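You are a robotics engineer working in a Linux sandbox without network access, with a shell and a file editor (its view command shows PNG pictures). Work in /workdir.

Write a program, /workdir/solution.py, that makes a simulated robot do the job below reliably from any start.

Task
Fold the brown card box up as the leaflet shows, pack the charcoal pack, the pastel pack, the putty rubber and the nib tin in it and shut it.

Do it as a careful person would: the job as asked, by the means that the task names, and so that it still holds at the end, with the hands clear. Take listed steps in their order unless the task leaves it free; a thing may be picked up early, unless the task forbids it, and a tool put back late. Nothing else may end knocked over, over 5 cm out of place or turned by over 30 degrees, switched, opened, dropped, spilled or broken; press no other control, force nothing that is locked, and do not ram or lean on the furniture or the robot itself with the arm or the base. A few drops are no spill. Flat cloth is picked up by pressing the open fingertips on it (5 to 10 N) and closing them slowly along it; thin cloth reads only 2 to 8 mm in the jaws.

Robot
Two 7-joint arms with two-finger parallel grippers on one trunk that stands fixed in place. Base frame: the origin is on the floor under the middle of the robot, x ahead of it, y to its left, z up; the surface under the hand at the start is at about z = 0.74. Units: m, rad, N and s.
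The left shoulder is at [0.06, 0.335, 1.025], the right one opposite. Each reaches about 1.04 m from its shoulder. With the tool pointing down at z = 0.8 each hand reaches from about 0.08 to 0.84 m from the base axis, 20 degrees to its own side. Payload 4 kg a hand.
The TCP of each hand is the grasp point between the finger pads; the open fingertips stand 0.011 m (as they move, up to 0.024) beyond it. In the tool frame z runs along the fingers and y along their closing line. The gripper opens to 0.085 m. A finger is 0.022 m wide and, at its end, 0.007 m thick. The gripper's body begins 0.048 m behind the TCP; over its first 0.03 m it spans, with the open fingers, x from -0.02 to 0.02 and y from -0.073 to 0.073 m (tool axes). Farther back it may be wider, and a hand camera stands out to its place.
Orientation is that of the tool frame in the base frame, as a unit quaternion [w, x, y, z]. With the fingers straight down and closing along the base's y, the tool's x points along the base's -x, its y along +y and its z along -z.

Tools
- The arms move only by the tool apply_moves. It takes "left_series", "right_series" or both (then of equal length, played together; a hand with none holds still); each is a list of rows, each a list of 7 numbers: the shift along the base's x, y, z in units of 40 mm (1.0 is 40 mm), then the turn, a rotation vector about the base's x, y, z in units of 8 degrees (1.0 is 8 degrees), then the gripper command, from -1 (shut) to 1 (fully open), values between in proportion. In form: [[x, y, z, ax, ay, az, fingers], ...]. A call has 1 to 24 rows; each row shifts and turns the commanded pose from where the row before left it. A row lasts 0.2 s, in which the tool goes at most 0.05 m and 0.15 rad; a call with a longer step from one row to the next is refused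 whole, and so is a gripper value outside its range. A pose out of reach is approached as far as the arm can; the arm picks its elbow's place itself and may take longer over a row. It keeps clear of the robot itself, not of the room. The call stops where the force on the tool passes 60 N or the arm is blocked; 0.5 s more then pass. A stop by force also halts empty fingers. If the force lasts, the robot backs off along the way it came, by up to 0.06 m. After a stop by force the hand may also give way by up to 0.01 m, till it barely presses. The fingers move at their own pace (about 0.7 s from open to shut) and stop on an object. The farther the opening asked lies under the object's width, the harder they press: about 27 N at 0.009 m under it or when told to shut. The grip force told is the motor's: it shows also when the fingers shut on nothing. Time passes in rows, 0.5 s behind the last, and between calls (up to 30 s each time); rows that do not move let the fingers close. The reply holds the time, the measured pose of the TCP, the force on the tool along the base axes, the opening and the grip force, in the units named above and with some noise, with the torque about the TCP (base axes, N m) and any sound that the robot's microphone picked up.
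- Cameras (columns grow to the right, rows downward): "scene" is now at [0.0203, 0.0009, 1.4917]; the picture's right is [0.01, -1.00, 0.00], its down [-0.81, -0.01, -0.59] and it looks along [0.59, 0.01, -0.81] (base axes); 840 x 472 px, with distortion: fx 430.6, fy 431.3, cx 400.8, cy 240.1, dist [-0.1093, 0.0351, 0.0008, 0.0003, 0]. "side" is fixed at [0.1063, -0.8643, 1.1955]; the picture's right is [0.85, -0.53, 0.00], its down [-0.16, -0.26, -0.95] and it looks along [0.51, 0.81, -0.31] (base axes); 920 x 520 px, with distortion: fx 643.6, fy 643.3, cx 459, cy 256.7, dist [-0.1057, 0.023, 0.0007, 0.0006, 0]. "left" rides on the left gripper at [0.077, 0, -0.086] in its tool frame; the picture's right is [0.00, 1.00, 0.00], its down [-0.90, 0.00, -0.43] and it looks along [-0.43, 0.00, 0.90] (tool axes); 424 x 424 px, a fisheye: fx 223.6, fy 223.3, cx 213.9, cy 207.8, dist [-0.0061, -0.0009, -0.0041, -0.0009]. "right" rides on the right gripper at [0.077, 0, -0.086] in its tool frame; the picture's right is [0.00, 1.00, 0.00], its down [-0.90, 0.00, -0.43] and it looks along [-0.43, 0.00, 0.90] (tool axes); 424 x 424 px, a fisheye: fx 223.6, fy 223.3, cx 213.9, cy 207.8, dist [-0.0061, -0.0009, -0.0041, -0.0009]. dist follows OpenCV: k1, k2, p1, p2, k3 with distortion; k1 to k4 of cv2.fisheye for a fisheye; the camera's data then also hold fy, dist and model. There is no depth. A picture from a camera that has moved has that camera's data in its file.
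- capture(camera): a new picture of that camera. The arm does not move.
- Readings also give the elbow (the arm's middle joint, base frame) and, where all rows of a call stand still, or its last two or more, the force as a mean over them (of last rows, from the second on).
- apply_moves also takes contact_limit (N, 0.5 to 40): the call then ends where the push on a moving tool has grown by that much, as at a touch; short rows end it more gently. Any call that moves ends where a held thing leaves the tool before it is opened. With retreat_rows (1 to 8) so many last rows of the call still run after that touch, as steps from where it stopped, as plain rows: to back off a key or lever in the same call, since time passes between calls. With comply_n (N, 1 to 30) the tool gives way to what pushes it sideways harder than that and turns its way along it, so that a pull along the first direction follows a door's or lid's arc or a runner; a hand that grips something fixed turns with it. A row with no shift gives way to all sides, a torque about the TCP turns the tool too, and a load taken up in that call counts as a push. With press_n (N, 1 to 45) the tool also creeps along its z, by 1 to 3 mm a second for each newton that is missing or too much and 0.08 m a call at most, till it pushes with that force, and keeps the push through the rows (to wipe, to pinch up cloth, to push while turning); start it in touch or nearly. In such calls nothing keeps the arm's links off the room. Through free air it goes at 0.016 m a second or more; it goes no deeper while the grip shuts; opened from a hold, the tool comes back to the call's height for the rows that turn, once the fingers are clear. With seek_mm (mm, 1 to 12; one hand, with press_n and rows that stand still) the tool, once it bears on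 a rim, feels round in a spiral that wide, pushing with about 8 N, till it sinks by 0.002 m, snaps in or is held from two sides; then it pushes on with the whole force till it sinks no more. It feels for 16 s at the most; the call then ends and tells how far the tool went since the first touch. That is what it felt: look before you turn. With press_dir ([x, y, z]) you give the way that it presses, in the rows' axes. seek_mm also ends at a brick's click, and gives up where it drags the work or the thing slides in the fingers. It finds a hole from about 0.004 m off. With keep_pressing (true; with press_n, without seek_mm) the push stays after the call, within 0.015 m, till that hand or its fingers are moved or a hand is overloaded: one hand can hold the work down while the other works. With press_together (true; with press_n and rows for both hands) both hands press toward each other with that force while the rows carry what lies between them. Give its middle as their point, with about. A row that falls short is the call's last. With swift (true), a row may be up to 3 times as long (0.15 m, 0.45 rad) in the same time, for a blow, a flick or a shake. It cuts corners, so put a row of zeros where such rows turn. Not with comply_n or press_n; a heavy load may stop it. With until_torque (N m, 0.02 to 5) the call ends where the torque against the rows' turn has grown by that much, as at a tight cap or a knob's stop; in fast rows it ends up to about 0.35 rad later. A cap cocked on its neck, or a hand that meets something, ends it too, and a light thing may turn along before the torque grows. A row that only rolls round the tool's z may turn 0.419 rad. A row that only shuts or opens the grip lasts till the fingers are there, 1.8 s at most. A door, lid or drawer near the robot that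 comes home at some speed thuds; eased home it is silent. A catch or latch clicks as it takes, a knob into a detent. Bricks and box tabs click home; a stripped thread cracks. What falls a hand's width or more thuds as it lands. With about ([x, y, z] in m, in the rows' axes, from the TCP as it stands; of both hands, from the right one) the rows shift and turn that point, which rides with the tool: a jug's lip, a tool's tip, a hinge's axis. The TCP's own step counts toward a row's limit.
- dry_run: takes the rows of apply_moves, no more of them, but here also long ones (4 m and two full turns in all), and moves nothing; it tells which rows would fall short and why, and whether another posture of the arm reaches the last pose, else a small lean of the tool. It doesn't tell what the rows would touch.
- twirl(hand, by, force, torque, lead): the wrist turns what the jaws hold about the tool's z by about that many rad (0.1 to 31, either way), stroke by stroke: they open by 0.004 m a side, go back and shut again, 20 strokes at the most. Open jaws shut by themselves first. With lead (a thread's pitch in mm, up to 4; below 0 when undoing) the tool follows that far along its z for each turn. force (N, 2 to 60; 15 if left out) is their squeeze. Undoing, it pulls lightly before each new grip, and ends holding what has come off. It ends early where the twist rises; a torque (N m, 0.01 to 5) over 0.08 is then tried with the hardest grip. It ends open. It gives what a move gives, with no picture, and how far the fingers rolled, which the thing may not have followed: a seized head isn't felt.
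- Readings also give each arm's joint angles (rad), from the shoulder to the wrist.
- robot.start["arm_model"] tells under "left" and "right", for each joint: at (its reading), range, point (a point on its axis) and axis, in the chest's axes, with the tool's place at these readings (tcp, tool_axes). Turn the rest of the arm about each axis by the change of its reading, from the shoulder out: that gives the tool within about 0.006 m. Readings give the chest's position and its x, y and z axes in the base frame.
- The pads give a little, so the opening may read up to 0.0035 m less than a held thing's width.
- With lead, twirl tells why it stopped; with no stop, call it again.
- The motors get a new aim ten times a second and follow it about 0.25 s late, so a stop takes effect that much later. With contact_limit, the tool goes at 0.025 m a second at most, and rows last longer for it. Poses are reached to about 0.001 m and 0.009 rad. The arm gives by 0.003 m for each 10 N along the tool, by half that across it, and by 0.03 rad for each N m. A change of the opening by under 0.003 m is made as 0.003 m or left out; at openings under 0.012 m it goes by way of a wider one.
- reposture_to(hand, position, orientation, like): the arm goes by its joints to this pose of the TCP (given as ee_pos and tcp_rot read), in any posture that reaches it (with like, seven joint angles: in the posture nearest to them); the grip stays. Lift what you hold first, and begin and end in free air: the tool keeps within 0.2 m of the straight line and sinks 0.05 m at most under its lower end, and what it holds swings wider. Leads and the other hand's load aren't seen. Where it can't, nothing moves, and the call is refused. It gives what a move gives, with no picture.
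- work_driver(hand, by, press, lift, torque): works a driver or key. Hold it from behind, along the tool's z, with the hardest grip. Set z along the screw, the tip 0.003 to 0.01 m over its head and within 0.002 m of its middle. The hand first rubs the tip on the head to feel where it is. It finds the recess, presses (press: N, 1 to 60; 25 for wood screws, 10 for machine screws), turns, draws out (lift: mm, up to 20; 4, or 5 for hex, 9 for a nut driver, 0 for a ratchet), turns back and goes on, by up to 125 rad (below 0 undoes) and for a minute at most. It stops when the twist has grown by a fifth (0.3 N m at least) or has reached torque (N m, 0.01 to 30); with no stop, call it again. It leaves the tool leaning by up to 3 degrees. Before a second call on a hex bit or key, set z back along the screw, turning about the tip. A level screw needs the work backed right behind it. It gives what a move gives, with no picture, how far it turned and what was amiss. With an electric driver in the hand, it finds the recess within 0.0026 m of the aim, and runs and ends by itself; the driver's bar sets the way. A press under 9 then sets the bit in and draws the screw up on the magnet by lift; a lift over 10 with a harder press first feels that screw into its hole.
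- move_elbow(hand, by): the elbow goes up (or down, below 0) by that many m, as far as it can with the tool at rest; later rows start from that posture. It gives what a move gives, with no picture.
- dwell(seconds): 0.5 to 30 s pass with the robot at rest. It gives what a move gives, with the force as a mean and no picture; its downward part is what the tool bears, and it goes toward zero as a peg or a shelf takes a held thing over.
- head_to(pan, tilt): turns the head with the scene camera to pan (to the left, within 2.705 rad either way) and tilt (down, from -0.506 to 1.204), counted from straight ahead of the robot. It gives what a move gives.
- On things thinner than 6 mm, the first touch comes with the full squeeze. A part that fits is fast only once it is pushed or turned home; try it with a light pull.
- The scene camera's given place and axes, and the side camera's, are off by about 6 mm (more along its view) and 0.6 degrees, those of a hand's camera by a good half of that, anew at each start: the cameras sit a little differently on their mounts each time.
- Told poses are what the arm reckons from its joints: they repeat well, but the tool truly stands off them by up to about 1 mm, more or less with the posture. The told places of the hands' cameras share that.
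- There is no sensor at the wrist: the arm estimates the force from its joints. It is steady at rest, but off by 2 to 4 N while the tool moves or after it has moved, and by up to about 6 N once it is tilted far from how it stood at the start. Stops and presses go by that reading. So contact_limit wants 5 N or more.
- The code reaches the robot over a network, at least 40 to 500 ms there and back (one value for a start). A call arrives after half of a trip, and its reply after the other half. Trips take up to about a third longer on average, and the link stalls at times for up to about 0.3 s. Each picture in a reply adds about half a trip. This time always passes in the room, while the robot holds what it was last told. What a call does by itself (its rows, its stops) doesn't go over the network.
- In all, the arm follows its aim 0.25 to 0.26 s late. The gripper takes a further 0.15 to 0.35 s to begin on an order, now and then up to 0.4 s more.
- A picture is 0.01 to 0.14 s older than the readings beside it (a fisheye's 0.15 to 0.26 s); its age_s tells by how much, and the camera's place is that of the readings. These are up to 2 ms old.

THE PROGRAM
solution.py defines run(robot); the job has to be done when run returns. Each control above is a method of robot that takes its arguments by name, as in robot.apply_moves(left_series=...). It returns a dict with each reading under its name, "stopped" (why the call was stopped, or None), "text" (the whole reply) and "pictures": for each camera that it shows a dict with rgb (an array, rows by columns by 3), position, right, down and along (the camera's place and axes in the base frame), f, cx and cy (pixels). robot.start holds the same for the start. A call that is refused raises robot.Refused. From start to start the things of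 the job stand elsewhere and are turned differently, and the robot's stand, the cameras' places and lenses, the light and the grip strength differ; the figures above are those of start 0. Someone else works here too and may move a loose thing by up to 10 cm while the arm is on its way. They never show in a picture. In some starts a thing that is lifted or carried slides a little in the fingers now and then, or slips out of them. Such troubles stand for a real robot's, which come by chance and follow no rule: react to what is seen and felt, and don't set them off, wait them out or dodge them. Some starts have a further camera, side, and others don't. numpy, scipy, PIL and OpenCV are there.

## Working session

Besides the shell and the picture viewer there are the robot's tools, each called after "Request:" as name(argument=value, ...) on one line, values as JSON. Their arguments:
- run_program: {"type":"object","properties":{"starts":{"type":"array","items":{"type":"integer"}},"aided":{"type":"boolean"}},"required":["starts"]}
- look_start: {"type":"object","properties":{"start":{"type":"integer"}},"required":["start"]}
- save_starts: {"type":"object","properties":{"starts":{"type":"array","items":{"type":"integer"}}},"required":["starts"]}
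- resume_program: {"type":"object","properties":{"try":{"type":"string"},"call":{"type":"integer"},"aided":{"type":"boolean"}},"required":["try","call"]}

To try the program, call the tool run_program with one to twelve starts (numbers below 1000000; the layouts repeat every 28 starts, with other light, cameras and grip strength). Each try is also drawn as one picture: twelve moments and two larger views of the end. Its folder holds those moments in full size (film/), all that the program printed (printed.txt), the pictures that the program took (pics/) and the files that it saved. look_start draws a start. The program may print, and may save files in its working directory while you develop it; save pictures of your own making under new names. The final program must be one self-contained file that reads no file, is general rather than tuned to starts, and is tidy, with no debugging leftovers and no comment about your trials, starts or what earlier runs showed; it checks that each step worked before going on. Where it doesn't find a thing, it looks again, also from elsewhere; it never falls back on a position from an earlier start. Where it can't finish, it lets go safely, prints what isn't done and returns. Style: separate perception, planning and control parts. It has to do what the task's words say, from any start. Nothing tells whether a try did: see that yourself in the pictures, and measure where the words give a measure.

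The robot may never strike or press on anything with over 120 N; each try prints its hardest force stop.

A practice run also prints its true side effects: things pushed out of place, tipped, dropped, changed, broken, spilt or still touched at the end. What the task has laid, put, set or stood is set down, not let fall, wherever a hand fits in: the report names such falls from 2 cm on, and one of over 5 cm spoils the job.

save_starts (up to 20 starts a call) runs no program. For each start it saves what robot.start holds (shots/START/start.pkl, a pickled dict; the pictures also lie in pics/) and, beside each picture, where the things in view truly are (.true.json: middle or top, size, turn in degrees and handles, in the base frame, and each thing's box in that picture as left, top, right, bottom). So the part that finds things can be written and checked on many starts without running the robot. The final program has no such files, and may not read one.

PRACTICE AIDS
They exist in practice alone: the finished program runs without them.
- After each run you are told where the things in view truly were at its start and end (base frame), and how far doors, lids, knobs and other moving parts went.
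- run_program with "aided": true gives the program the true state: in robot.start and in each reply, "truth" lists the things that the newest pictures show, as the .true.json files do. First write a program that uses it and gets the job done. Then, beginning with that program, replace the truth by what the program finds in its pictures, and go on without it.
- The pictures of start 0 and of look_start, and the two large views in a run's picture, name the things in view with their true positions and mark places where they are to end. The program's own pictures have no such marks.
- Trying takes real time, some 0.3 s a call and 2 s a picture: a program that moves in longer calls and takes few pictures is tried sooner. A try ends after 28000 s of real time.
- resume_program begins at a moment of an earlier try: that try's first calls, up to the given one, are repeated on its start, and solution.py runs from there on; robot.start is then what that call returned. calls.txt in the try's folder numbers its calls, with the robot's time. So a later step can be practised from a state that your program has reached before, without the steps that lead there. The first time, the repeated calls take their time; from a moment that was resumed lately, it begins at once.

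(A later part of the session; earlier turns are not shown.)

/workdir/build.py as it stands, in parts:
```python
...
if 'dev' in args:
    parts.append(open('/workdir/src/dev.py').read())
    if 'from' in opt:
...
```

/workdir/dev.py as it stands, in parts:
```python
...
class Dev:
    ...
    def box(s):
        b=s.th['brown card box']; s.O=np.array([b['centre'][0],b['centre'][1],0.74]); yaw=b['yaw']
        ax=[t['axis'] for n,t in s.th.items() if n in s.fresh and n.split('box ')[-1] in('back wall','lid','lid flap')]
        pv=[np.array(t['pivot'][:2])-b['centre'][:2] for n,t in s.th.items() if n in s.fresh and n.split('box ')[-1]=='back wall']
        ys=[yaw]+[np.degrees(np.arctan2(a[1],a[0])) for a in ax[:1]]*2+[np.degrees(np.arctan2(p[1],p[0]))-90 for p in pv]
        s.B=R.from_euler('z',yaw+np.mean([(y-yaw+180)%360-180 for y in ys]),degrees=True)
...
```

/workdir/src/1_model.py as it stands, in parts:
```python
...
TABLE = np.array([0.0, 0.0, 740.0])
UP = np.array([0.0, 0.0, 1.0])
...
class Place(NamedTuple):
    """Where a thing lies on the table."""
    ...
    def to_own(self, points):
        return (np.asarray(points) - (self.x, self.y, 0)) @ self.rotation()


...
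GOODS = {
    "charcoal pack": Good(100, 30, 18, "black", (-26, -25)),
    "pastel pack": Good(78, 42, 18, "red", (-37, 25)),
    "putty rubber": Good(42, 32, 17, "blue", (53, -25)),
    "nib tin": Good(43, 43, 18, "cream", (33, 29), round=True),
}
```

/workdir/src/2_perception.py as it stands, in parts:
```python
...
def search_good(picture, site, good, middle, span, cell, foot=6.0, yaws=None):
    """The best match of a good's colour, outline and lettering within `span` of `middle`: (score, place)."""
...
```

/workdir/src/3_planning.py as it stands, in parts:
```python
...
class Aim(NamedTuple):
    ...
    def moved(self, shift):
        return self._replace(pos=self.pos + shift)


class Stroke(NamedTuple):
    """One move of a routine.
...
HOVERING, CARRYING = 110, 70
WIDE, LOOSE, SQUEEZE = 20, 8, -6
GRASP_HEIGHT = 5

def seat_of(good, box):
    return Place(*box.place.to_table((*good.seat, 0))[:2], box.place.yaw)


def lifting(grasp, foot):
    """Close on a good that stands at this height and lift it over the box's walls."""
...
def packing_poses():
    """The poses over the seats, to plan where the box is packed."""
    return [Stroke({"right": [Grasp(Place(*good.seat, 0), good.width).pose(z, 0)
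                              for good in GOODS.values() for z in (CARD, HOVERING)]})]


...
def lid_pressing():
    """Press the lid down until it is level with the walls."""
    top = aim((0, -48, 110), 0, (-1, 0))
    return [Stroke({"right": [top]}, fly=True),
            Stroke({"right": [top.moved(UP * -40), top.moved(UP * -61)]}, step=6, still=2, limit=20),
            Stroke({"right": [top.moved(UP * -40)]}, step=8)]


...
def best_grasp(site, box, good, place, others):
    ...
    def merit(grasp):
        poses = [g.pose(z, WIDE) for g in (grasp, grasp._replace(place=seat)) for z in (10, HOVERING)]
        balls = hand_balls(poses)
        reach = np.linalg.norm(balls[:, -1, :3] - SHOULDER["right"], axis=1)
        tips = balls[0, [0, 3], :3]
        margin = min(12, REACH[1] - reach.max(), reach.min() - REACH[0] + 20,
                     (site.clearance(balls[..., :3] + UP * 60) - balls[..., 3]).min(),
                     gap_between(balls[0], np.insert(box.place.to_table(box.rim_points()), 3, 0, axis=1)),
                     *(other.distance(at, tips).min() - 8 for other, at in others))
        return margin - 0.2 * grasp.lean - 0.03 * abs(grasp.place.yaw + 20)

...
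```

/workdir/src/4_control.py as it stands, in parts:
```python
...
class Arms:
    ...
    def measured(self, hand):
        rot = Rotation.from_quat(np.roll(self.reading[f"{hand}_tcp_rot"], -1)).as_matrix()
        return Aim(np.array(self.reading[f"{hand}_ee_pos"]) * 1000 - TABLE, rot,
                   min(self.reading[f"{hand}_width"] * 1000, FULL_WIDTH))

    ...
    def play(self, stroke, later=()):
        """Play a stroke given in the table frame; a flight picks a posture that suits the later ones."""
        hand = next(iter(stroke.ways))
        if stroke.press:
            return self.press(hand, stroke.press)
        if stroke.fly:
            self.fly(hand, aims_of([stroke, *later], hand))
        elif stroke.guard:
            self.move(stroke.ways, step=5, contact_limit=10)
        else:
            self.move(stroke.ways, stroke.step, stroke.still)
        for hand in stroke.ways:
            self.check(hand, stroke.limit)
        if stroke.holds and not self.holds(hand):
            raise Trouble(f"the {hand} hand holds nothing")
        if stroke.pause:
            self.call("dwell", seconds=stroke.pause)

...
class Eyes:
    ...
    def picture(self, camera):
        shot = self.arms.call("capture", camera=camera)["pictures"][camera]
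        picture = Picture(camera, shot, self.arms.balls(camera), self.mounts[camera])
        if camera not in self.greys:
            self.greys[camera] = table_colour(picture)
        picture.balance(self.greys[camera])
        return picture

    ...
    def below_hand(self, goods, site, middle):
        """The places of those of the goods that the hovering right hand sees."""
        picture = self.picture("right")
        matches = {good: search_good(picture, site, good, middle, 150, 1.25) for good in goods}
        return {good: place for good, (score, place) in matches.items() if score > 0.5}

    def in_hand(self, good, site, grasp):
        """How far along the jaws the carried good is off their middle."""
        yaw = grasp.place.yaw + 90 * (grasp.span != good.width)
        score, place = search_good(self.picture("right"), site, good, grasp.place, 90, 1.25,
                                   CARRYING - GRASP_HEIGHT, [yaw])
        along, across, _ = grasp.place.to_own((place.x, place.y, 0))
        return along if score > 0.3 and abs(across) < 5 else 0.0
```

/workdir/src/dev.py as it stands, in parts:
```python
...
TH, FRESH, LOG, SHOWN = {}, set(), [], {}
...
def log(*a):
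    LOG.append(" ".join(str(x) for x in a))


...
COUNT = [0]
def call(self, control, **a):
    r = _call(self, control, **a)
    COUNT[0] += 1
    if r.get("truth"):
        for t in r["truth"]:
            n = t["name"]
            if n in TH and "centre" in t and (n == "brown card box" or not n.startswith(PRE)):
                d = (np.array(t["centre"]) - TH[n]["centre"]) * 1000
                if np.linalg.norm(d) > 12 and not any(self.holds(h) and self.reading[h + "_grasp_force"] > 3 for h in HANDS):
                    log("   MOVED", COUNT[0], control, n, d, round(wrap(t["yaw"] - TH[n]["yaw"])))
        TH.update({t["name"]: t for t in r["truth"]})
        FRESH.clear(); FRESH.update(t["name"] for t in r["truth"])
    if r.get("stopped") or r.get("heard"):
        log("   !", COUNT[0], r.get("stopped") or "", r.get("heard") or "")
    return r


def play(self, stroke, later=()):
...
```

```bash
cd /workdir && cat runs/042_start9/log.txt | cut -c1-190
```

```text
look 7 [350.4 222.2 -80. ] tipped err [ 0.3  0.3 -0.3] {} FW=89 WT=83 IW=96 BW=37 LS=89 LBE=93 LLW=94 RS=89 RBE=93
# right_tray 7
== set the tray upright 7 951
   9 fly l [  0.6  21.5 177.4] w50 F[-1.5 -0.2  1.8]  [-0.7  1.  -1.2  1.7  0.2  1.4  0.8]
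glance 11 [350.4 222.2 -80. ] tipped err [-0.5 -0.1 -0.3] {} 
   12  l [  0.1 -31.6 107.5] w50 F[-0.8  0.   1.2]  
   13  l [ -0.  -31.6 107.1] w10 F[-0.4 -0.5  0.5] IW=98 
   14  l [  0.1 -73.2  24.2] w10 F[-2.6  0.3  6.5]  
   16  l [152.   84.2  23.8] w10 F[-0.7 -0.6  0.5]  
   17  l [152.4  84.2  23.3] w10 F[-2.4 -2.1  3.5]  
   18  l [152.3  84.7  22. ] w31 F[-0.6 -2.1  0.3] WT=81 
   19  l [151.5  84.   90.6] w31 F[-0.8  0.  -1.4]  
look 25 [463.7 159.9  -0.1]  err [-0.  -0.1 -0.7] {'BW': (37, 36)} LF=64 RLW=97
# pack 25
== pack the charcoal pack 25 998
find 26 1 charcoal pack [550.  25. 160.] (array([-5., -2.]), -2, [0.748, 0.766])
below charcoal pack [555.   27.5 160. ] (array([0. , 0.5]), -2, [0.748, 0.766])
below pastel pack [527.5 -36.2 160. ] (array([-1.5,  1.8]), 1, [0.748, 0.766])
below putty rubber [ 501.2 -102.5  155. ] (array([-1.8,  0.5]), -2, [0.748, 0.765])
   ! 31 stopped in row 19 (right hand): the force on the tool changed by as much as was asked; the commanded pose now lies on the row's line, as far along as the tool got 
   feel 31 9.4 [-0.4  0.2  3.6]
   32  r [  90.2 -132.4   16.5] w50 F[-0.1  0.8  1.4]  
   33  r [  91.  -132.6   14.2] w30 F[-0.4  0.3  1.4]  
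   34  r [  90.7 -132.4   69.7] w30 F[-0.4 -0.8 -0.6]  
   35  r [-26.5 -25.7  69.6] w30 F[ 1.  -0.6  1.1]  
in hand -5.0 charcoal pack [437.7 134.9  -0.1] (array([-0.3,  1.9]), 1, [0.803, 0.822])
glance 38 [463.8 159.8  -0. ]  err [-0.3  0.3 -0.6] {} LFE=90
   39  r [-22.3 -25.2  69.3] w30 F[ 0.9 -0.2  1.9]  
   ! 41 stopped in row 4 (right hand): the force on the tool changed by as much as was asked; the commanded pose now lies on the row's line, as far along as the tool got 
   feel 41 8.9 [ 0.2  0.1 -0.3]
   42  r [-21.9 -25.7   9.8] w38 F[ 0.4  0.3 -0.1]  
   43  r [-21.8 -24.7 111. ] w38 F[-0.1 -0.3 -0.9]  
look 49 [463.7 159.9  -0.1]  err [-0.  -0.1 -0.6] {} 
find 50 1 charcoal pack [435. 130.   0.] (array([-7., -4.]), 0, [0.743, 0.761])
== pack the pastel pack 50 1046
find 51 1 pastel pack [525. -40. 160.] (array([-4., -2.]), 1, [0.748, 0.766])
below pastel pack [530.  -37.5 160. ] (array([1. , 0.5]), 1, [0.748, 0.766])
below putty rubber [ 502.5 -102.5  155. ] (array([-0.5,  0.5]), -2, [0.748, 0.765])
below nib tin [ 475.  -167.5    0. ] (array([-2. ,  0.5]), 22, [0.748, 0.766])
   ! 56 stopped in row 19 (right hand): the force on the tool changed by as much as was asked; the commanded pose now lies on the row's line, as far along as the tool got 
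   feel 56 9.5 [-0.3  0.2  2.5]
   57  r [  66.6 -197.7   18.2] w62 F[ 0.6 -0.3  1. ]  
   58  r [  66.4 -197.5   14.1] w42 F[ 0.5 -0.6  1.5]  
   59  r [  66.9 -197.3   70.3] w42 F[-0.6 -0.1 -0.5]  
   60  r [-37.2  24.4  69.8] w42 F[-0.4 -0.8  0.2]  
in hand -2.5 pastel pack [426.8 184.9  -0.1] (array([0.8, 1.9]), 1, [0.803, 0.822])
glance 63 [463.8 159.8  -0. ]  err [-0.6  0.1 -0.6] {} 
   64  r [-34.8  24.7  69.5] w42 F[-0.6 -0.8 -0.2]  
   ! 66 stopped in row 3 (right hand): the force on the tool changed by as much as was asked; the commanded pose now lies on the row's line, as far along as the tool got 
   feel 66 9.1 [ 0.  -0.5  1.6]
   67  r [-34.5  24.9  10.4] w50 F[ 0.3 -0.6  1.3]  
   68  r [-35.1  24.4 111.6] w50 F[-0.2  0.5  1.3]  
look 74 [463.7 159.9  -0.1]  err [ 0.1  0.2 -0.6] {} 
find 75 1 pastel pack [425.  182.5   0. ] (array([-4. , -1.5]), 0, [0.743, 0.761])
== pack the putty rubber 75 1095
find 76 1 putty rubber [ 500. -105.  160.] (array([-3., -2.]), 3, [0.748, 0.765])
below putty rubber [ 503.8 -102.5  155. ] (array([0.8, 0.5]), -2, [0.748, 0.765])
below nib tin [ 476.2 -167.5    0. ] (array([-0.8,  0.5]), 22, [0.748, 0.766])
   ! 81 stopped in row 18 (right hand): the force on the tool changed by as much as was asked; the commanded pose now lies on the row's line, as far along as the tool got 
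   feel 81 9.1 [ 0.3 -0.9  2.2]
   82  r [  40.2 -263.3   16.8] w50 F[ 0.4 -0.7  2. ]  
   83  r [  39.9 -262.5   14.4] w30 F[ 0.4 -0.7  2. ]  
   84  r [  39.4 -262.8   69.8] w30 F[ 0.3 -0.3 -0.1]  
   85  r [ 52.7 -25.5  69.4] w30 F[ 0.1 -0.4  0.3]  
in hand -11.2 putty rubber [516.7 134.8  -0.1] (array([0.7, 0.8]), 0, [0.801, 0.819])
glance 88 [463.8 159.8  -0. ]  err [-0.5  1.1 -0.7] {} 
   89  r [ 64.2 -25.4  69.7] w30 F[ 0.1  0.6 -0.6]  
   ! 91 stopped in row 4 (right hand): the force on the tool changed by as much as was asked; the commanded pose now lies on the row's line, as far along as the tool got 
   feel 91 11.4 [-1.1 -1.3  2.8]
   92  r [ 64.  -25.4  12.4] w40 F[-0.7 -1.   1.4]  
   93  r [ 64.4 -25.  110.8] w40 F[-1.2 -0.   0. ]  
look 99 [463.7 160.   -0.1]  err [ 0.1 -0.2 -0.6] {} 
find 100 1 putty rubber [522.5 132.5   0. ] (array([-4.5, -1.5]), 0, [0.743, 0.76])
== pack the nib tin 100 1144
find 101 1 nib tin [ 475.  -167.5    0. ] (array([-2. ,  0.5]), 22, [0.748, 0.766])
below nib tin [ 475.  -166.2    0. ] (array([-2. ,  1.8]), 22, [0.748, 0.766])
   ! 106 stopped in row 18 (right hand): the force on the tool changed by as much as was asked; the commanded pose now lies on the row's line, as far along as the tool got 
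   feel 106 9.5 [ 0.4 -0.8  2.4]
   107  r [  11.2 -326.8   18.7] w63 F[-0.6 -0.4  0.7]  
   108  r [  11.3 -326.7   14.6] w42 F[-0.7 -0.3  0.7]  
   109  r [  11.6 -326.3   69.7] w42 F[-1.  -0.4  0.6]  
   110  r [33.2 28.6 69.5] w42 F[-0.2 -0.   0.4]  
in hand -68.7 nib tin [496.8 189.   -0.1] (array([-3.2,  1. ]), -8, [0.803, 0.821])
glance 113 [463.8 160.   -0. ]  err [-0.4  0.5 -0.6] {} 
   114  r [101.3  29.6  70.2] w42 F[-0.5  0.3  0.6]  
   ! 115 stopped in row 12 (right hand): the force on the tool changed by as much as was asked; the commanded pose now lies on the row's line, as far along as the tool got 
   feel 115 50.1 [ 0.  -0.1  1.4]
   116  r [   8.9 -325.7   69.4] w42 F[-0.6  1.1  0.2]  
   ! 117 stopped in row 23 (right hand): the force on the tool changed by as much as was asked; the commanded pose now lies on the row's line, as far along as the tool got 
   feel 117 18.4 [-0.3 -1.   0.2]
   118  r [  11.3 -327.    20.3] w51 F[-0.9 -0.7  0.6]  
   119  r [  12.2 -327.1  111.8] w51 F[-0.1 -0.8  1.2]  
PRINT Trying to pack the nib tin: it did not come to stand.
look 125 [462.7 159.9  -0.1]  err [-0.1 -0.5 -0.7] {} 
find 126 1 nib tin [ 472.5 -165.     0. ] (array([-3.5,  2. ]), 21, [0.748, 0.766])
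below nib tin [ 473.8 -166.2    0. ] (array([-2.2,  0.8]), 21, [0.748, 0.766])
   ! 131 stopped in row 19 (right hand): the force on the tool changed by as much as was asked; the commanded pose now lies on the row's line, as far along as the tool got 
   feel 131 9.4 [-0.7 -1.3  1.2]
   132  r [  11.4 -326.4   18.1] w61 F[-0.5 -1.6 -1. ]  
   133  r [  11.6 -326.6   14.4] w42 F[-0.7 -1.5 -0.9]  
   134  r [  12.  -326.5   69.6] w42 F[-0.9  0.7 -0.6]  
   MOVED 135 apply_moves nib tin [ 28. 268. -48.] 21
   ! 135 stopped in row 16 (right hand): the held thing left the tool; the commanded pose is now the measured one 
   136  r [32.6 28.8 68.8] w36 F[ 0.1 -0.7  0.6]  
PRINT Trying to pack the nib tin: the right hand holds nothing.
look 142 [462.7 159.9  -0.1]  err [ 0.3 -0.3 -0.6] {} 
find 163 6 nib tin [403.2 182.9   0. ] (array([-100.8,   82.9]), 0, [0.739, 0.789])
# shut 163
== shut the lid 163 1269
   165 fly r [  -0.4 -114.   103. ] w50 F[-0.3  1.9  0.3]  [-0.3  1.  -1.2  1.8  0.8  0.5  0.5]
glance 167 [462.8 159.9  -0. ]  err [-0.3 -0.3 -0.5] {} 
   168  r [  0.1 -87.8  34.8] w50 F[-0.1  1.4 -1.6]  
   170 fly l [ -0.4 273.2 175.3] w0 F[-0.1  1.8  0.3]  [-1.1  0.8 -1.2  1.7  0.5  1.2 -0.1]
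glance 172 [462.8 159.9  -0. ]  err [-1.1 -1.3 -0.6] {} RFE=90
   173  l [  0.4 273.1  95.1] w0 F[-1.   0.9  1.4]  
   174  l [ -0.4  26.1 146.6] w0 F[-1.9  3.   1.8] LID=28 
   175  l [ -0.4  12.  131.1] w0 F[-0.   1.3  1.5] BW=91 LID=38 
   176  l [-0.4 10.4 92.4] w0 F[-0.4  0.8  3.4] LID=56 
   177  l [-0.  40.1 83.3] w68 F[-0.5  0.4  1.2]  
   178  l [-0.4 58.1 52.8] w68 F[-2.4 -0.   4.1] LID=66 
   179  l [ 0.6 53.6 55.2] w57 F[-1.7  3.   1. ]  
   180  r [  0.2 -85.7  87.9] w50 F[-1.2 -0.4  0.9]  
   181  r [  0.5 -65.2  76.3] w50 F[-0.5 -3.3  0.5] BW=85 LID=72 LF=110 
   182  l [ 0.6 52.5 53. ] w57 F[-1.7  3.8  5.7] r [  0.4 -69.2  54.2] w50 F[-0.1 -0.7  2.3] LID=80 LF=108 LBE=89 RBE=89 
   183  r [  -0.5 -121.    86.4] w50 F[-0.8  0.9  1.1] LF=92 
   184  l [ 0.7 51.7 54.2] w58 F[-3.2  3.8 13.3]  
   ! 185 stopped in row 3 (left hand): the held thing left the tool; the commanded pose is now the measured one 
   186  l [-0.5 56.9 77.4] w56 F[-0.1  0.1 -2.1]  
   190 fly r [ -0.3 -47.9 110.1] w0 F[-0.3  0.4 -0.1]  [ 0.4  1.1 -1.1  1.1  0.9  1.4  1.8]
glance 192 [463.2 158.9  -0. ]  err [ 0.1  1.2 -0.4] {} 
   193  r [  0.7 -45.3  80. ] w0 F[ -8.  -12.3  46.2]  
PRINT Trying to shut the lid: the right hand is 31 mm off its aim and feels 48 N.
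look 199 [461.2 157.1   0.7]  err [ 0.3 -0.  -0.4] {'BW': (86, 87), 'LID': (80, 79)} 
   201 fly r [  -0.5 -113.3  103.5] w50 F[ 0.6  0.8 -0.3]  [-0.3  1.1 -1.2  1.8  0.8  0.5  0.5]
glance 203 [461.2 156.9   0.7]  err [ 0.   0.2 -0.5] {} 
   204  r [  0.8 -88.   35.4] w50 F[0.8 1.4 1.2]  
   206 fly l [  0.1 134.2 249.7] w0 F[-2.4  0.9 -0.8]  [-1.   0.6 -1.4  1.7  0.4  1.3 -0.5]
glance 208 [461.2 157.    0.7]  err [-0.5 -0.4 -0.4] {} 
   209  l [ -0.3 134.4 169.7] w0 F[-0.6  0.8  1.8]  
   210  l [ -0.7  25.  146.1] w0 F[-0.7  2.5  1. ]  
   211  l [ -0.3  11.7 131.3] w0 F[-1.5  3.2  1.3]  
   212  l [-0.8 10.3 91.8] w0 F[-0.5 -0.2  1.5]  
   213  l [-1.1 40.  82.8] w68 F[-1.2 -0.9  1.2]  
   214  l [-0.5 57.7 51.9] w68 F[-1.8  0.7  1.4]  
   215  l [-0.4 53.8 55.1] w58 F[-0.3  1.5  1.3] LID=72 LF=65 
   216  r [  1.  -84.3  88. ] w50 F[-0.1  0.6 -0.3]  
   217  r [  0.3 -64.9  76.5] w50 F[-0.7 -4.   0.4] LF=110 
   ! 218 stopped in row 5 (left hand): the held thing left the tool; the commanded pose is now the measured one 
   219  l [-0.5 53.  53.2] w57 F[-3.   5.4  4.7] r [  0.2 -68.   55. ] w50 F[-0.1 -2.2  1.7] BW=90 LID=76 
   220  r [  -0.3 -119.3   86.7] w50 F[-0.7  0.2 -0.5] LF=97 
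   221  l [ 0.2 50.9 54.4] w59 F[-3.1  5.2 13.9]  
   ! 222 stopped in row 3 (left hand): the held thing left the tool; the commanded pose is now the measured one 
   223  l [-0.6 56.9 78. ] w56 F[-2.1  0.4  0.2] BW=83 LID=65 LF=65 
   227 fly r [ -0.1 -47.6 110.4] w0 F[-0.9  0.2  1.1] LID=47 [ 0.4  1.1 -1.1  1.1  0.9  1.4  1.8]
glance 229 [462.2 158.6   0.7]  err [ 0.1  0.1 -0.6] {} 
   230  r [ -0.4 -48.1  49.1] w0 F[-0.3 -0.3  0.2] BW=50 
   231  r [ -0.1 -47.9  70.7] w0 F[-1.1 -1.   0.6]  
look 237 [462.2 158.6   0.7]  err [-0.2 -0.2 -0.6] {'BW': (50, 59), 'LID': (47, 103)} 
   239 fly r [  -0.2 -113.7  103.3] w50 F[0.6 0.7 0.6]  [-0.3  1.  -1.2  1.8  0.8  0.5  0.5]
glance 241 [462.2 158.6   0.7]  err [-0.3 -0.2 -0.5] {} 
   242  r [  0.3 -87.9  34.6] w50 F[ 0.1  1.1 -0.2]  
   244 fly l [  0.4 243.3 205.4] w0 F[-2.2  0.9  1.4]  [-1.1  0.7 -1.3  1.7  0.4  1.2 -0.2]
glance 246 [462.2 158.6   0.7]  err [-1.2 -1.  -0.5] {} 
   247  l [  0.1 243.2 125.6] w0 F[-0.8  0.6  1.2]  
   248  l [ -0.5  25.6 146.3] w0 F[-0.7  1.7  2.6] LID=59 
   249  l [  1.   16.2 139.2] w0 F[-3.2 11.9 21.2] BW=70 LLW=92 
PRINT Trying to shut the lid: the left hand is 9 mm off its aim and feels 25 N.
look 256 [462.6 157.7   0.7]  err [ 0.1  0.  -0.6] {'BW': (50, 52), 'LID': (47, 45)} BW=50 LID=47 LBE=94 RBE=94
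   258 fly r [  -0.9 -113.2  103.3] w50 F[0.8 0.8 0.3]  [-0.3  1.  -1.2  1.8  0.8  0.5  0.5]
glance 260 [462.4 157.8   0.7]  err [-0.2 -0.2 -0.4] {} 
   261  r [ -0.1 -87.9  34.4] w50 F[-0.7  0.5  0.6]  
   263 fly l [ -0.2 242.9 206.5] w0 F[-1.9  0.8 -0.1]  [-1.1  0.7 -1.3  1.7  0.4  1.2 -0.2]
glance 265 [462.4 157.8   0.7]  err [-1.  -0.6 -0.3] {} 
   266  l [  0.  241.9 126.5] w0 F[-1.2  0.6  1.9]  
   267  l [ -0.5  25.7 146.3] w0 F[-1.5  2.   2.5] LID=59 
   268  l [  1.7  17.6 142.5] w0 F[-4.9 14.8 27.1] BW=68 LLW=91 
PRINT Trying to shut the lid: the left hand is 13 mm off its aim and feels 31 N.
look 275 [463.2 156.9   0.7]  err [ 0.3 -0.3 -0.5] {'BW': (51, 52), 'LID': (48, 46)} BW=51 LID=48
PRINT Not done: could not shut the lid.
```

View /workdir/runs/042_start9/film.png

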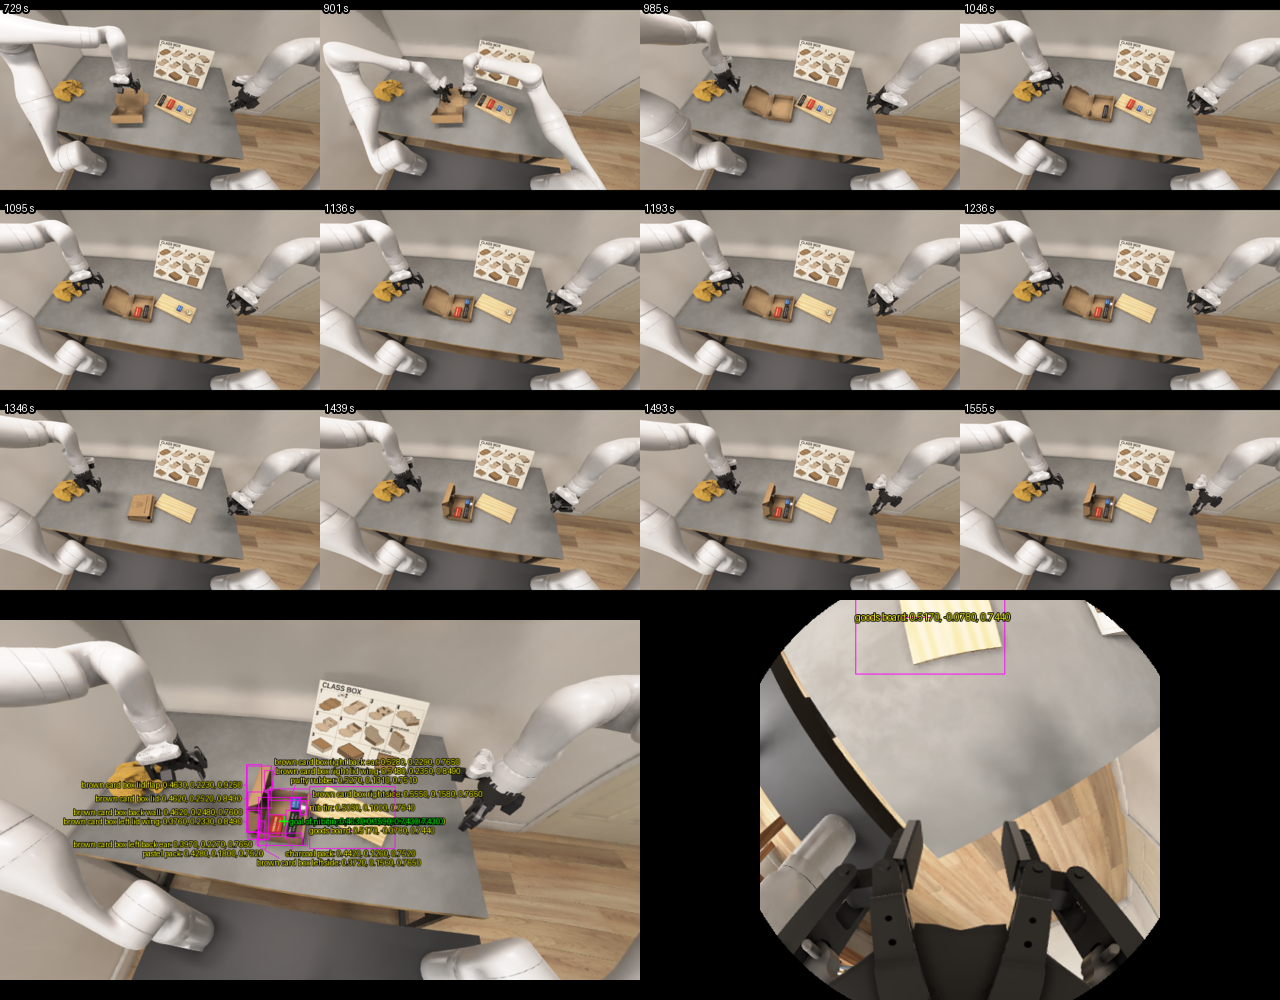

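```bash
cd /workdir && python3 - <<'E'
def sub(f,a,b):
    s=open(f).read(); assert s.count(a)==1,(f,a,s.count(a)); open(f,'w').write(s.replace(a,b))
M='src/1_model.py'; P='src/3_planning.py'; C='src/4_control.py'; J='src/5_job.py'; D='src/dev.py'
sub(M,'"black", (-26, -25)','"black", (0, 4)'); sub(M,'"red", (-37, 25)','"red", (-50, 4)')
sub(M,'"blue", (53, -25)','"blue", (48, -22)'); sub(M,'"cream", (33, 29)','"cream", (50, 30)')
sub(P,'[:2], box.place.yaw)\n\n\ndef lifting','[:2], box.place.yaw - 90)\n\n\ndef lifting')
sub(P,'Place(*good.seat, 0)','Place(*good.seat, -90)')
sub(P,'GRASP_HEIGHT = 5','GRASP_HEIGHT = 5')
sub(P,'return margin - 0.2 * grasp.lean - 0.03 * abs(grasp.place.yaw + 20)','return margin - 0.2 * grasp.lean - 0.02 * abs(grasp.place.yaw + 70) - 0.5 * (grasp.span - good.width)')
sub(P,'''            Stroke({"right": [top.moved(UP * -40), top.moved(UP * -61)]}, step=6, still=2, limit=20),''','''            Stroke({"right": [top.moved(UP * -61)]}, guard=True, limit=22),
            Stroke({"right": [top.moved(UP * -61)]}, still=2, limit=22),''')
sub(C,'contact_limit=10)','contact_limit=stroke.limit - 5)')
sub(C,'return along if score > 0.3 and abs(across) < 5 else 0.0','return 0.0')
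sub(C,'''        yaw = grasp.place.yaw + 90 * (grasp.span != good.width)
        score, place = search_good(self.picture("right"), site, good, grasp.place, 90, 1.25,
                                   CARRYING - GRASP_HEIGHT, [yaw])
        along, across, _ = grasp.place.to_own((place.x, place.y, 0))
''','''        self.picture("right")
''')
sub(D,'''        TH.update({t["name"]: t for t in r["truth"]})
''','''        TH.update({t["name"]: t for t in r["truth"]})
        m = self.measured("right")
        for t in r["truth"]:
            d = (np.array(t.get("centre", (0, 0, 0))) * 1000 - TABLE - m.pos) @ m.rot
            if t["name"] in GOODS and np.linalg.norm(d) < 40 and control != "reposture_to":
                log("      held", COUNT[0], round(self.reading["clock"], 1), t["name"][:4], d, t["foot_top_z"], round(self.reading["right_grasp_force"]))
''')
E
python3 build.py lib && python3 /tmp/h3.py | cut -c1-130 && python3 build.py dev
```

```text
0 274.0 [400 170   0] 30  -78 30  0 e0.4 |  -80 42  0 e0.4 |  -82 32  0 e0.4 |  -60 43  0 e0.4
1 270.0 [400 170   0] 30  -51 30  0 e0.4 |  -53 42  0 e0.4 |  -55 32  0 e0.3 |  -60 43  0 e0.4
2 322.0 [420 160   0] 26  -43 30  0 e0.4 |  -45 42  0 e0.3 |  -47 32  0 e0.3 |  -60 43  0 e0.5
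3 222.0 [400 170   0] 30 -138 30  0 e0.5 | -140 42  0 e0.4 | -143 32  0 e0.4 |  -60 43  0 e0.4
4 258.0 [400 170   0] 30  -12 30  0 e0.4 |  -14 42  0 e0.3 |  -17 32  0 e0.3 |  -60 43  0 e0.4
5 222.0 [390 180   0] 27   17 30  0 e0.4 |   15 42  0 e0.4 |   13 32  0 e0.4 |  -60 43  0 e0.5
6 226.0 [400 170   0] 26  -76 30  0 e0.4 |  -78 42  0 e0.3 |  -80 32  0 e0.3 |  -60 43  0 e0.4
7 214.0 [400 170   0] 30 -131 30  0 e0.4 | -133 42  0 e0.4 | -135 32  0 e0.3 |  -60 43  0 e0.4
8 210.0 [400 170   0] 30  -94 30  0 e2.9 |  -96 42  0 e0.9 |  -99 32  0 e0.4 |  -60 43  0 e0.4
9 218.0 [390 180   0] 27  -18 30  0 e0.4 |  -21 42  0 e0.4 |  -23 32  0 e0.4 |  -60 43  0 e0.5
10 266.0 [380 200 -10] 22 -151 30  0 e0.4 | -153 42  0 e0.5 | -156 32  0 e0.4 |  -60 43  0 e0.5
11 314.0 [420 160   0] 26  -77 30  0 e0.4 |  -80 42  0 e0.3 |  -82 32  0 e0.3 |  -60 43  0 e0.5
12 274.0 [370 200   0] 22 -108 30  0 e0.4 | -110 42  0 e0.4 | -112 32  0 e0.4 |  -60 43  0 e0.5
13 262.0 [400 170   0] 30  -65 30  0 e0.4 |  -67 42  0 e0.4 |  -69 32  0 e0.4 |  -60 43  0 e0.6
14 222.0 [380 190   0] 25 -116 30  0 e0.4 | -118 42  0 e0.5 | -121 32  0 e0.4 |  -60 43  0 e0.5
15 266.0 [400 170   0] 30 -148 30  0 e0.4 | -151 42  0 e0.4 | -153 32  0 e0.4 |  -60 43  0 e0.4
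16 222.0 [400 170   0] 30  -73 30  0 e0.4 |  -75 42  0 e0.4 |  -78 32  0 e0.3 |  -60 43  0 e0.4
17 322.0 [420 160   0] 26 -140 30  0 e0.4 | -142 42  0 e0.4 | -145 32  0 e0.3 |  -60 43  0 e0.5
18 270.0 [400 170   0] 30  -86 30  0 e0.4 |  -89 42  0 e0.4 |  -91 32  0 e0.4 |  -60 43  0 e0.4
19 218.0 [400 170   0] 30  -90 30  0 e0.4 |  -92 42  0 e0.4 |  -94 32  0 e0.4 |  -60 43  0 e0.4
20 226.0 [400 180   0] 17    6 30  0 e0.4 |    4 42  0 e0.4 |    2 32  0 e0.4 |  -60 43  0 e0.5
21 270.0 [400 170   0] 30  -98 30  0 e0.4 | -100 42  0 e0.3 | -102 32  0 e0.4 |  -60 43  0 e0.4
22 226.0 [400 170   0] 30  -85 30  0 e0.4 |  -88 42  0 e0.4 |  -90 32  0 e0.4 |  -60 43  0 e0.9
23 266.0 [400 170   0] 30  -38 30  0 e0.4 |  -40 42  0 e0.3 |  -42 32  0 e0.3 |  -60 43  0 e0.4
24 266.0 [390 180   0] 26  -21 30  0 e0.4 |  -24 42  0 e0.4 |  -26 32  0 e0.4 |  -60 43  0 e0.5
25 218.0 [400 170   0] 30 -108 30  0 e0.4 | -111 42  0 e0.3 | -113 32  0 e0.3 |  -60 43  0 e0.4
26 262.0 [370 200 -10] 25    9 30  0 e0.4 |    6 42  0 e0.4 |    4 32  0 e0.4 |  -60 43  0 e0.5
27 278.0 [400 170   0] 30 -143 30  0 e0.4 | -146 42  0 e0.5 | -148 32  0 e0.4 |  -60 43  0 e0.4
```

Request:
run_program(starts=[0,1,2,3,4,5,6,7,8,10,11,12], aided=true)

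```text
start 0: the program ran to its end; ended at 464 s after 174 calls; force stops 0; side effects: none; picture: runs/043_start0/film.png
truly, at the start (base frame, m): brown card box middle [0.567, 0.183, 0.741], turned 38.0 degrees; charcoal pack middle [0.645, -0.137, 0.757], turned -78.0 degrees; brown card box inside top [0.566, 0.184, 0.743], turned 38.0 degrees; pastel pack middle [0.576, -0.148, 0.757], turned -80.0 degrees; putty rubber middle [0.506, -0.159, 0.756], turned -82.0 degrees; nib tin middle [0.437, -0.169, 0.757], turned -81.0 degrees; goods board middle [0.538, -0.154, 0.744], turned -81.0 degrees; brown card box left back ear middle [0.415, 0.19, 0.741], turned to 0.0 degrees (shut 90.0, open 0.0); brown card box left side middle [0.476, 0.112, 0.741], turned to 0.0 degrees (shut 90.0, open 0.0); box leaflet middle [0.862, -0.276, 0.873], turned -85.0 degrees; brown card box back wall middle [0.505, 0.262, 0.741], turned to -0.0 degrees (shut 90.0, open 0.0); brown card box left lid wing middle [0.362, 0.274, 0.741], turned to 0.0 degrees (shut 90.0, open 0.0); brown card box lid middle [0.446, 0.336, 0.741], turned to 0.0 degrees (shut 90.0, open 0.0); brown card box left front ear middle [0.54, 0.031, 0.741], turned to -0.0 degrees (shut 90.0, open 0.0); brown card box front wall middle [0.629, 0.104, 0.741], turned to -0.0 degrees (shut 90.0, open 0.0); brown card box wall top middle [0.646, 0.083, 0.741], turned to -0.0 degrees (shut 90.0, open 0.0)
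truly, at the end (base frame, m): brown card box middle [0.383, 0.229, 0.742], turned -43.0 degrees; charcoal pack middle [0.645, -0.137, 0.757], turned -78.0 degrees; brown card box inside top [0.384, 0.23, 0.743], turned -43.0 degrees; pastel pack middle [0.576, -0.148, 0.757], turned -80.0 degrees; putty rubber middle [0.506, -0.159, 0.756], turned -82.0 degrees; nib tin middle [0.437, -0.169, 0.757], turned -81.0 degrees; brown card box left back ear middle [0.375, 0.332, 0.773], turned to 96.0 degrees (shut 90.0, open 0.0); brown card box left lid wing middle [0.441, 0.445, 0.741], turned to 0.0 degrees (shut 90.0, open 0.0); brown card box left side middle [0.309, 0.297, 0.763], turned to 67.8 degrees (shut 90.0, open 0.0); brown card box back wall middle [0.451, 0.302, 0.742], turned to -0.0 degrees (shut 90.0, open 0.0); brown card box lid middle [0.516, 0.372, 0.742], turned to 0.0 degrees (shut 90.0, open 0.0); brown card box lid flap middle [0.577, 0.438, 0.742], turned to 0.0 degrees (shut 90.0, open 0.0); brown card box right back ear middle [0.534, 0.225, 0.75], turned to -1.7 degrees (shut 90.0, open 0.0); brown card box right lid wing middle [0.595, 0.303, 0.742], turned to 1.4 degrees (shut 90.0, open 0.0); brown card box left front ear middle [0.238, 0.224, 0.762], turned to -6.5 degrees (shut 90.0, open 0.0); goods board middle [0.538, -0.154, 0.744], turned -81.0 degrees
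truly, parts that move: brown card box left back ear turns from 90 (shut) to 0 (open) degrees: 0 at the start, -18.7 to 161 on the way, 96 at the end; brown card box left side turns from 90 (shut) to 0 (open) degrees: 0 at the start, 0 to 142.8 on the way, 67.8 at the end; brown card box back wall turns from 90 (shut) to 0 (open) degrees: -0 at the start, -0.2 to 5.9 on the way, -0 at the end; brown card box left lid wing turns from 90 (shut) to 0 (open) degrees: 0 at the start, 0 to 0 on the way, 0 at the end; brown card box lid turns from 90 (shut) to 0 (open) degrees: 0 at the start, 0 to 2.4 on the way, 0 at the end; brown card box left front ear turns from 90 (shut) to 0 (open) degrees: -0 at the start, -18.7 to -0 on the way, -6.5 at the end; brown card box front wall turns from 90 (shut) to 0 (open) degrees: -0 at the start, -0 to 3.8 on the way, 0.9 at the end; brown card box wall top turns from 90 (shut) to 0 (open) degrees: -0 at the start, -0 to -0 on the way, 0 at the end
Trying to fold the left ears in: stopped in row 13 (left hand): the force on the tool changed by as much as was asked; the commanded pose now lies on the row's line, as far along as the tool got.
Trying to fold the left ears in: the left hand is 93 mm off its aim and feels 2 N.
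Trying to fold the left ears in: the left hand is 93 mm off its aim and feels 2 N.
Trying to fold the left ears in: the left hand is 93 mm off its aim and feels 1 N.
Not done: could not fold the left ears in.

start 1: the program ran to its end; ended at 1488 s after 610 calls; force stops 0; side effects: none; picture: runs/043_start1/film.png
truly, at the start (base frame, m): brown card box middle [0.501, 0.274, 0.741], turned -40.0 degrees; charcoal pack middle [0.595, -0.031, 0.757], turned -51.0 degrees; brown card box inside top [0.503, 0.275, 0.743], turned -40.0 degrees; pastel pack middle [0.538, -0.072, 0.757], turned -53.0 degrees; putty rubber middle [0.481, -0.112, 0.756], turned -55.0 degrees; nib tin middle [0.424, -0.153, 0.757], turned -54.0 degrees; brown card box back wall middle [0.566, 0.351, 0.741], turned to -0.0 degrees (shut 90.0, open 0.0); brown card box right back ear middle [0.654, 0.277, 0.741], turned to 0.0 degrees (shut 90.0, open 0.0); brown card box right side middle [0.59, 0.2, 0.741], turned to 0.0 degrees (shut 90.0, open 0.0); brown card box left back ear middle [0.477, 0.424, 0.741], turned to 0.0 degrees (shut 90.0, open 0.0); brown card box left side middle [0.413, 0.348, 0.741], turned to 0.0 degrees (shut 90.0, open 0.0); brown card box lid middle [0.627, 0.424, 0.741], turned to 0.0 degrees (shut 90.0, open 0.0); brown card box front wall middle [0.437, 0.197, 0.741], turned to -0.0 degrees (shut 90.0, open 0.0); brown card box right lid wing middle [0.709, 0.359, 0.741], turned to 0.0 degrees (shut 90.0, open 0.0); brown card box left lid wing middle [0.548, 0.493, 0.741], turned to 0.0 degrees (shut 90.0, open 0.0); brown card box wall top middle [0.42, 0.177, 0.741], turned to -0.0 degrees (shut 90.0, open 0.0)
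truly, at the end (base frame, m): brown card box middle [0.44, 0.151, 0.741], turned -10.0 degrees; charcoal pack middle [0.44, 0.155, 0.752], turned -102.0 degrees; brown card box inside top [0.441, 0.152, 0.743], turned -10.0 degrees; pastel pack middle [0.392, 0.164, 0.752], turned -99.0 degrees; putty rubber middle [0.483, 0.121, 0.751], turned -99.0 degrees; nib tin middle [0.493, 0.172, 0.752], turned -92.0 degrees; brown card box lid flap middle [0.459, 0.262, 0.924], turned to 68.3 degrees (shut 90.0, open 0.0); brown card box left lid wing middle [0.374, 0.267, 0.849], turned to 95.6 degrees (shut 90.0, open 0.0); brown card box lid middle [0.461, 0.27, 0.844], turned to 40.4 degrees (shut 90.0, open 0.0); brown card box right lid wing middle [0.544, 0.238, 0.849], turned to 88.4 degrees (shut 90.0, open 0.0); brown card box left back ear middle [0.388, 0.232, 0.765], turned to 93.7 degrees (shut 90.0, open 0.0); brown card box back wall middle [0.456, 0.243, 0.757], turned to 42.2 degrees (shut 90.0, open 0.0); brown card box right back ear middle [0.517, 0.21, 0.765], turned to 94.2 degrees (shut 90.0, open 0.0); brown card box left side middle [0.35, 0.166, 0.765], turned to 89.5 degrees (shut 90.0, open 0.0); goods board middle [0.507, -0.094, 0.744], turned -54.0 degrees; brown card box right side middle [0.531, 0.135, 0.765], turned to 89.0 degrees (shut 90.0, open 0.0)
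truly, parts that move: brown card box back wall turns from 90 (shut) to 0 (open) degrees: -0 at the start, -1.2 to 90.6 on the way, 42.2 at the end; brown card box right back ear turns from 90 (shut) to 0 (open) degrees: 0 at the start, -23.8 to 158.6 on the way, 94.2 at the end; brown card box right side turns from 90 (shut) to 0 (open) degrees: 0 at the start, 0 to 144.7 on the way, 89 at the end; brown card box left back ear turns from 90 (shut) to 0 (open) degrees: 0 at the start, -25.4 to 158.3 on the way, 93.7 at the end; brown card box left side turns from 90 (shut) to 0 (open) degrees: 0 at the start, 0 to 145.2 on the way, 89.5 at the end; brown card box lid turns from 90 (shut) to 0 (open) degrees: 0 at the start, -0.9 to 85.7 on the way, 40.4 at the end; brown card box front wall turns from 90 (shut) to 0 (open) degrees: -0 at the start, -0 to 90.8 on the way, 89.4 at the end; brown card box right lid wing turns from 90 (shut) to 0 (open) degrees: 0 at the start, 0 to 157.5 on the way, 88.4 at the end
Trying to fold the right ears in: the right hand is 8 mm off its aim and feels 11 N.
Trying to lock the front wall: the right hand is 12 mm off its aim and feels 5 N.
Trying to pack the putty rubber: the fingers came down on something.
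Trying to shut the lid: the left hand is 10 mm off its aim and feels 28 N.
Trying to shut the lid: the left hand is 15 mm off its aim and feels 35 N.
Trying to shut the lid: the left hand is 14 mm off its aim and feels 35 N.
Not done: could not shut the lid.

start 2: the program ran to its end; ended at 1299 s after 474 calls; force stops 0; side effects: none; picture: runs/043_start2/film.png
truly, at the start (base frame, m): brown card box middle [0.474, 0.068, 0.741], turned -56.0 degrees; charcoal pack middle [0.443, -0.382, 0.757], turned 137.0 degrees; brown card box inside top [0.476, 0.068, 0.743], turned -56.0 degrees; pastel pack middle [0.493, -0.334, 0.757], turned 135.0 degrees; putty rubber middle [0.544, -0.285, 0.756], turned 133.0 degrees; nib tin middle [0.595, -0.237, 0.757], turned 134.0 degrees; brown card box front wall middle [0.392, 0.011, 0.741], turned to -0.0 degrees (shut 90.0, open 0.0); brown card box left side middle [0.41, 0.163, 0.741], turned to 0.0 degrees (shut 90.0, open 0.0); brown card box wall top middle [0.369, -0.004, 0.741], turned to -0.0 degrees (shut 90.0, open 0.0); brown card box back wall middle [0.557, 0.124, 0.741], turned to -0.0 degrees (shut 90.0, open 0.0); brown card box right side middle [0.539, -0.028, 0.741], turned to 0.0 degrees (shut 90.0, open 0.0); brown card box left front ear middle [0.325, 0.105, 0.741], turned to -0.0 degrees (shut 90.0, open 0.0); brown card box inner wall middle [0.347, -0.019, 0.741], turned to -0.0 degrees (shut 90.0, open 0.0); goods board middle [0.521, -0.307, 0.744], turned 134.0 degrees; brown card box left back ear middle [0.492, 0.219, 0.741], turned to 0.0 degrees (shut 90.0, open 0.0); brown card box right front ear middle [0.454, -0.085, 0.741], turned to -0.0 degrees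 (shut 90.0, open 0.0)
truly, at the end (base frame, m): brown card box middle [0.388, 0.208, 0.741], turned -90.0 degrees; charcoal pack middle [0.394, 0.211, 0.752], turned 1.0 degrees; brown card box inside top [0.39, 0.208, 0.743], turned -90.0 degrees; pastel pack middle [0.392, 0.257, 0.752], turned 0.0 degrees; putty rubber middle [0.367, 0.158, 0.751], turned 0.0 degrees; nib tin middle [0.417, 0.156, 0.752], turned 13.0 degrees; brown card box left lid wing middle [0.393, 0.293, 0.77], turned to 95.4 degrees (shut 90.0, open 0.0); brown card box left side middle [0.389, 0.3, 0.765], turned to 89.3 degrees (shut 90.0, open 0.0); brown card box left back ear middle [0.462, 0.273, 0.765], turned to 89.6 degrees (shut 90.0, open 0.0); brown card box left front ear middle [0.315, 0.271, 0.765], turned to 89.6 degrees (shut 90.0, open 0.0); goods board middle [0.521, -0.307, 0.744], turned 134.0 degrees; brown card box lid middle [0.395, 0.208, 0.788], turned to 93.2 degrees (shut 90.0, open 0.0); brown card box wall top middle [0.314, 0.208, 0.789], turned to 80.3 degrees (shut 90.0, open 0.0); brown card box back wall middle [0.466, 0.207, 0.765], turned to 87.4 degrees (shut 90.0, open 0.0); brown card box lid flap middle [0.323, 0.208, 0.768], turned to 86.4 degrees (shut 90.0, open 0.0); brown card box inner wall middle [0.318, 0.208, 0.767], turned to 98.7 degrees (shut 90.0, open 0.0)
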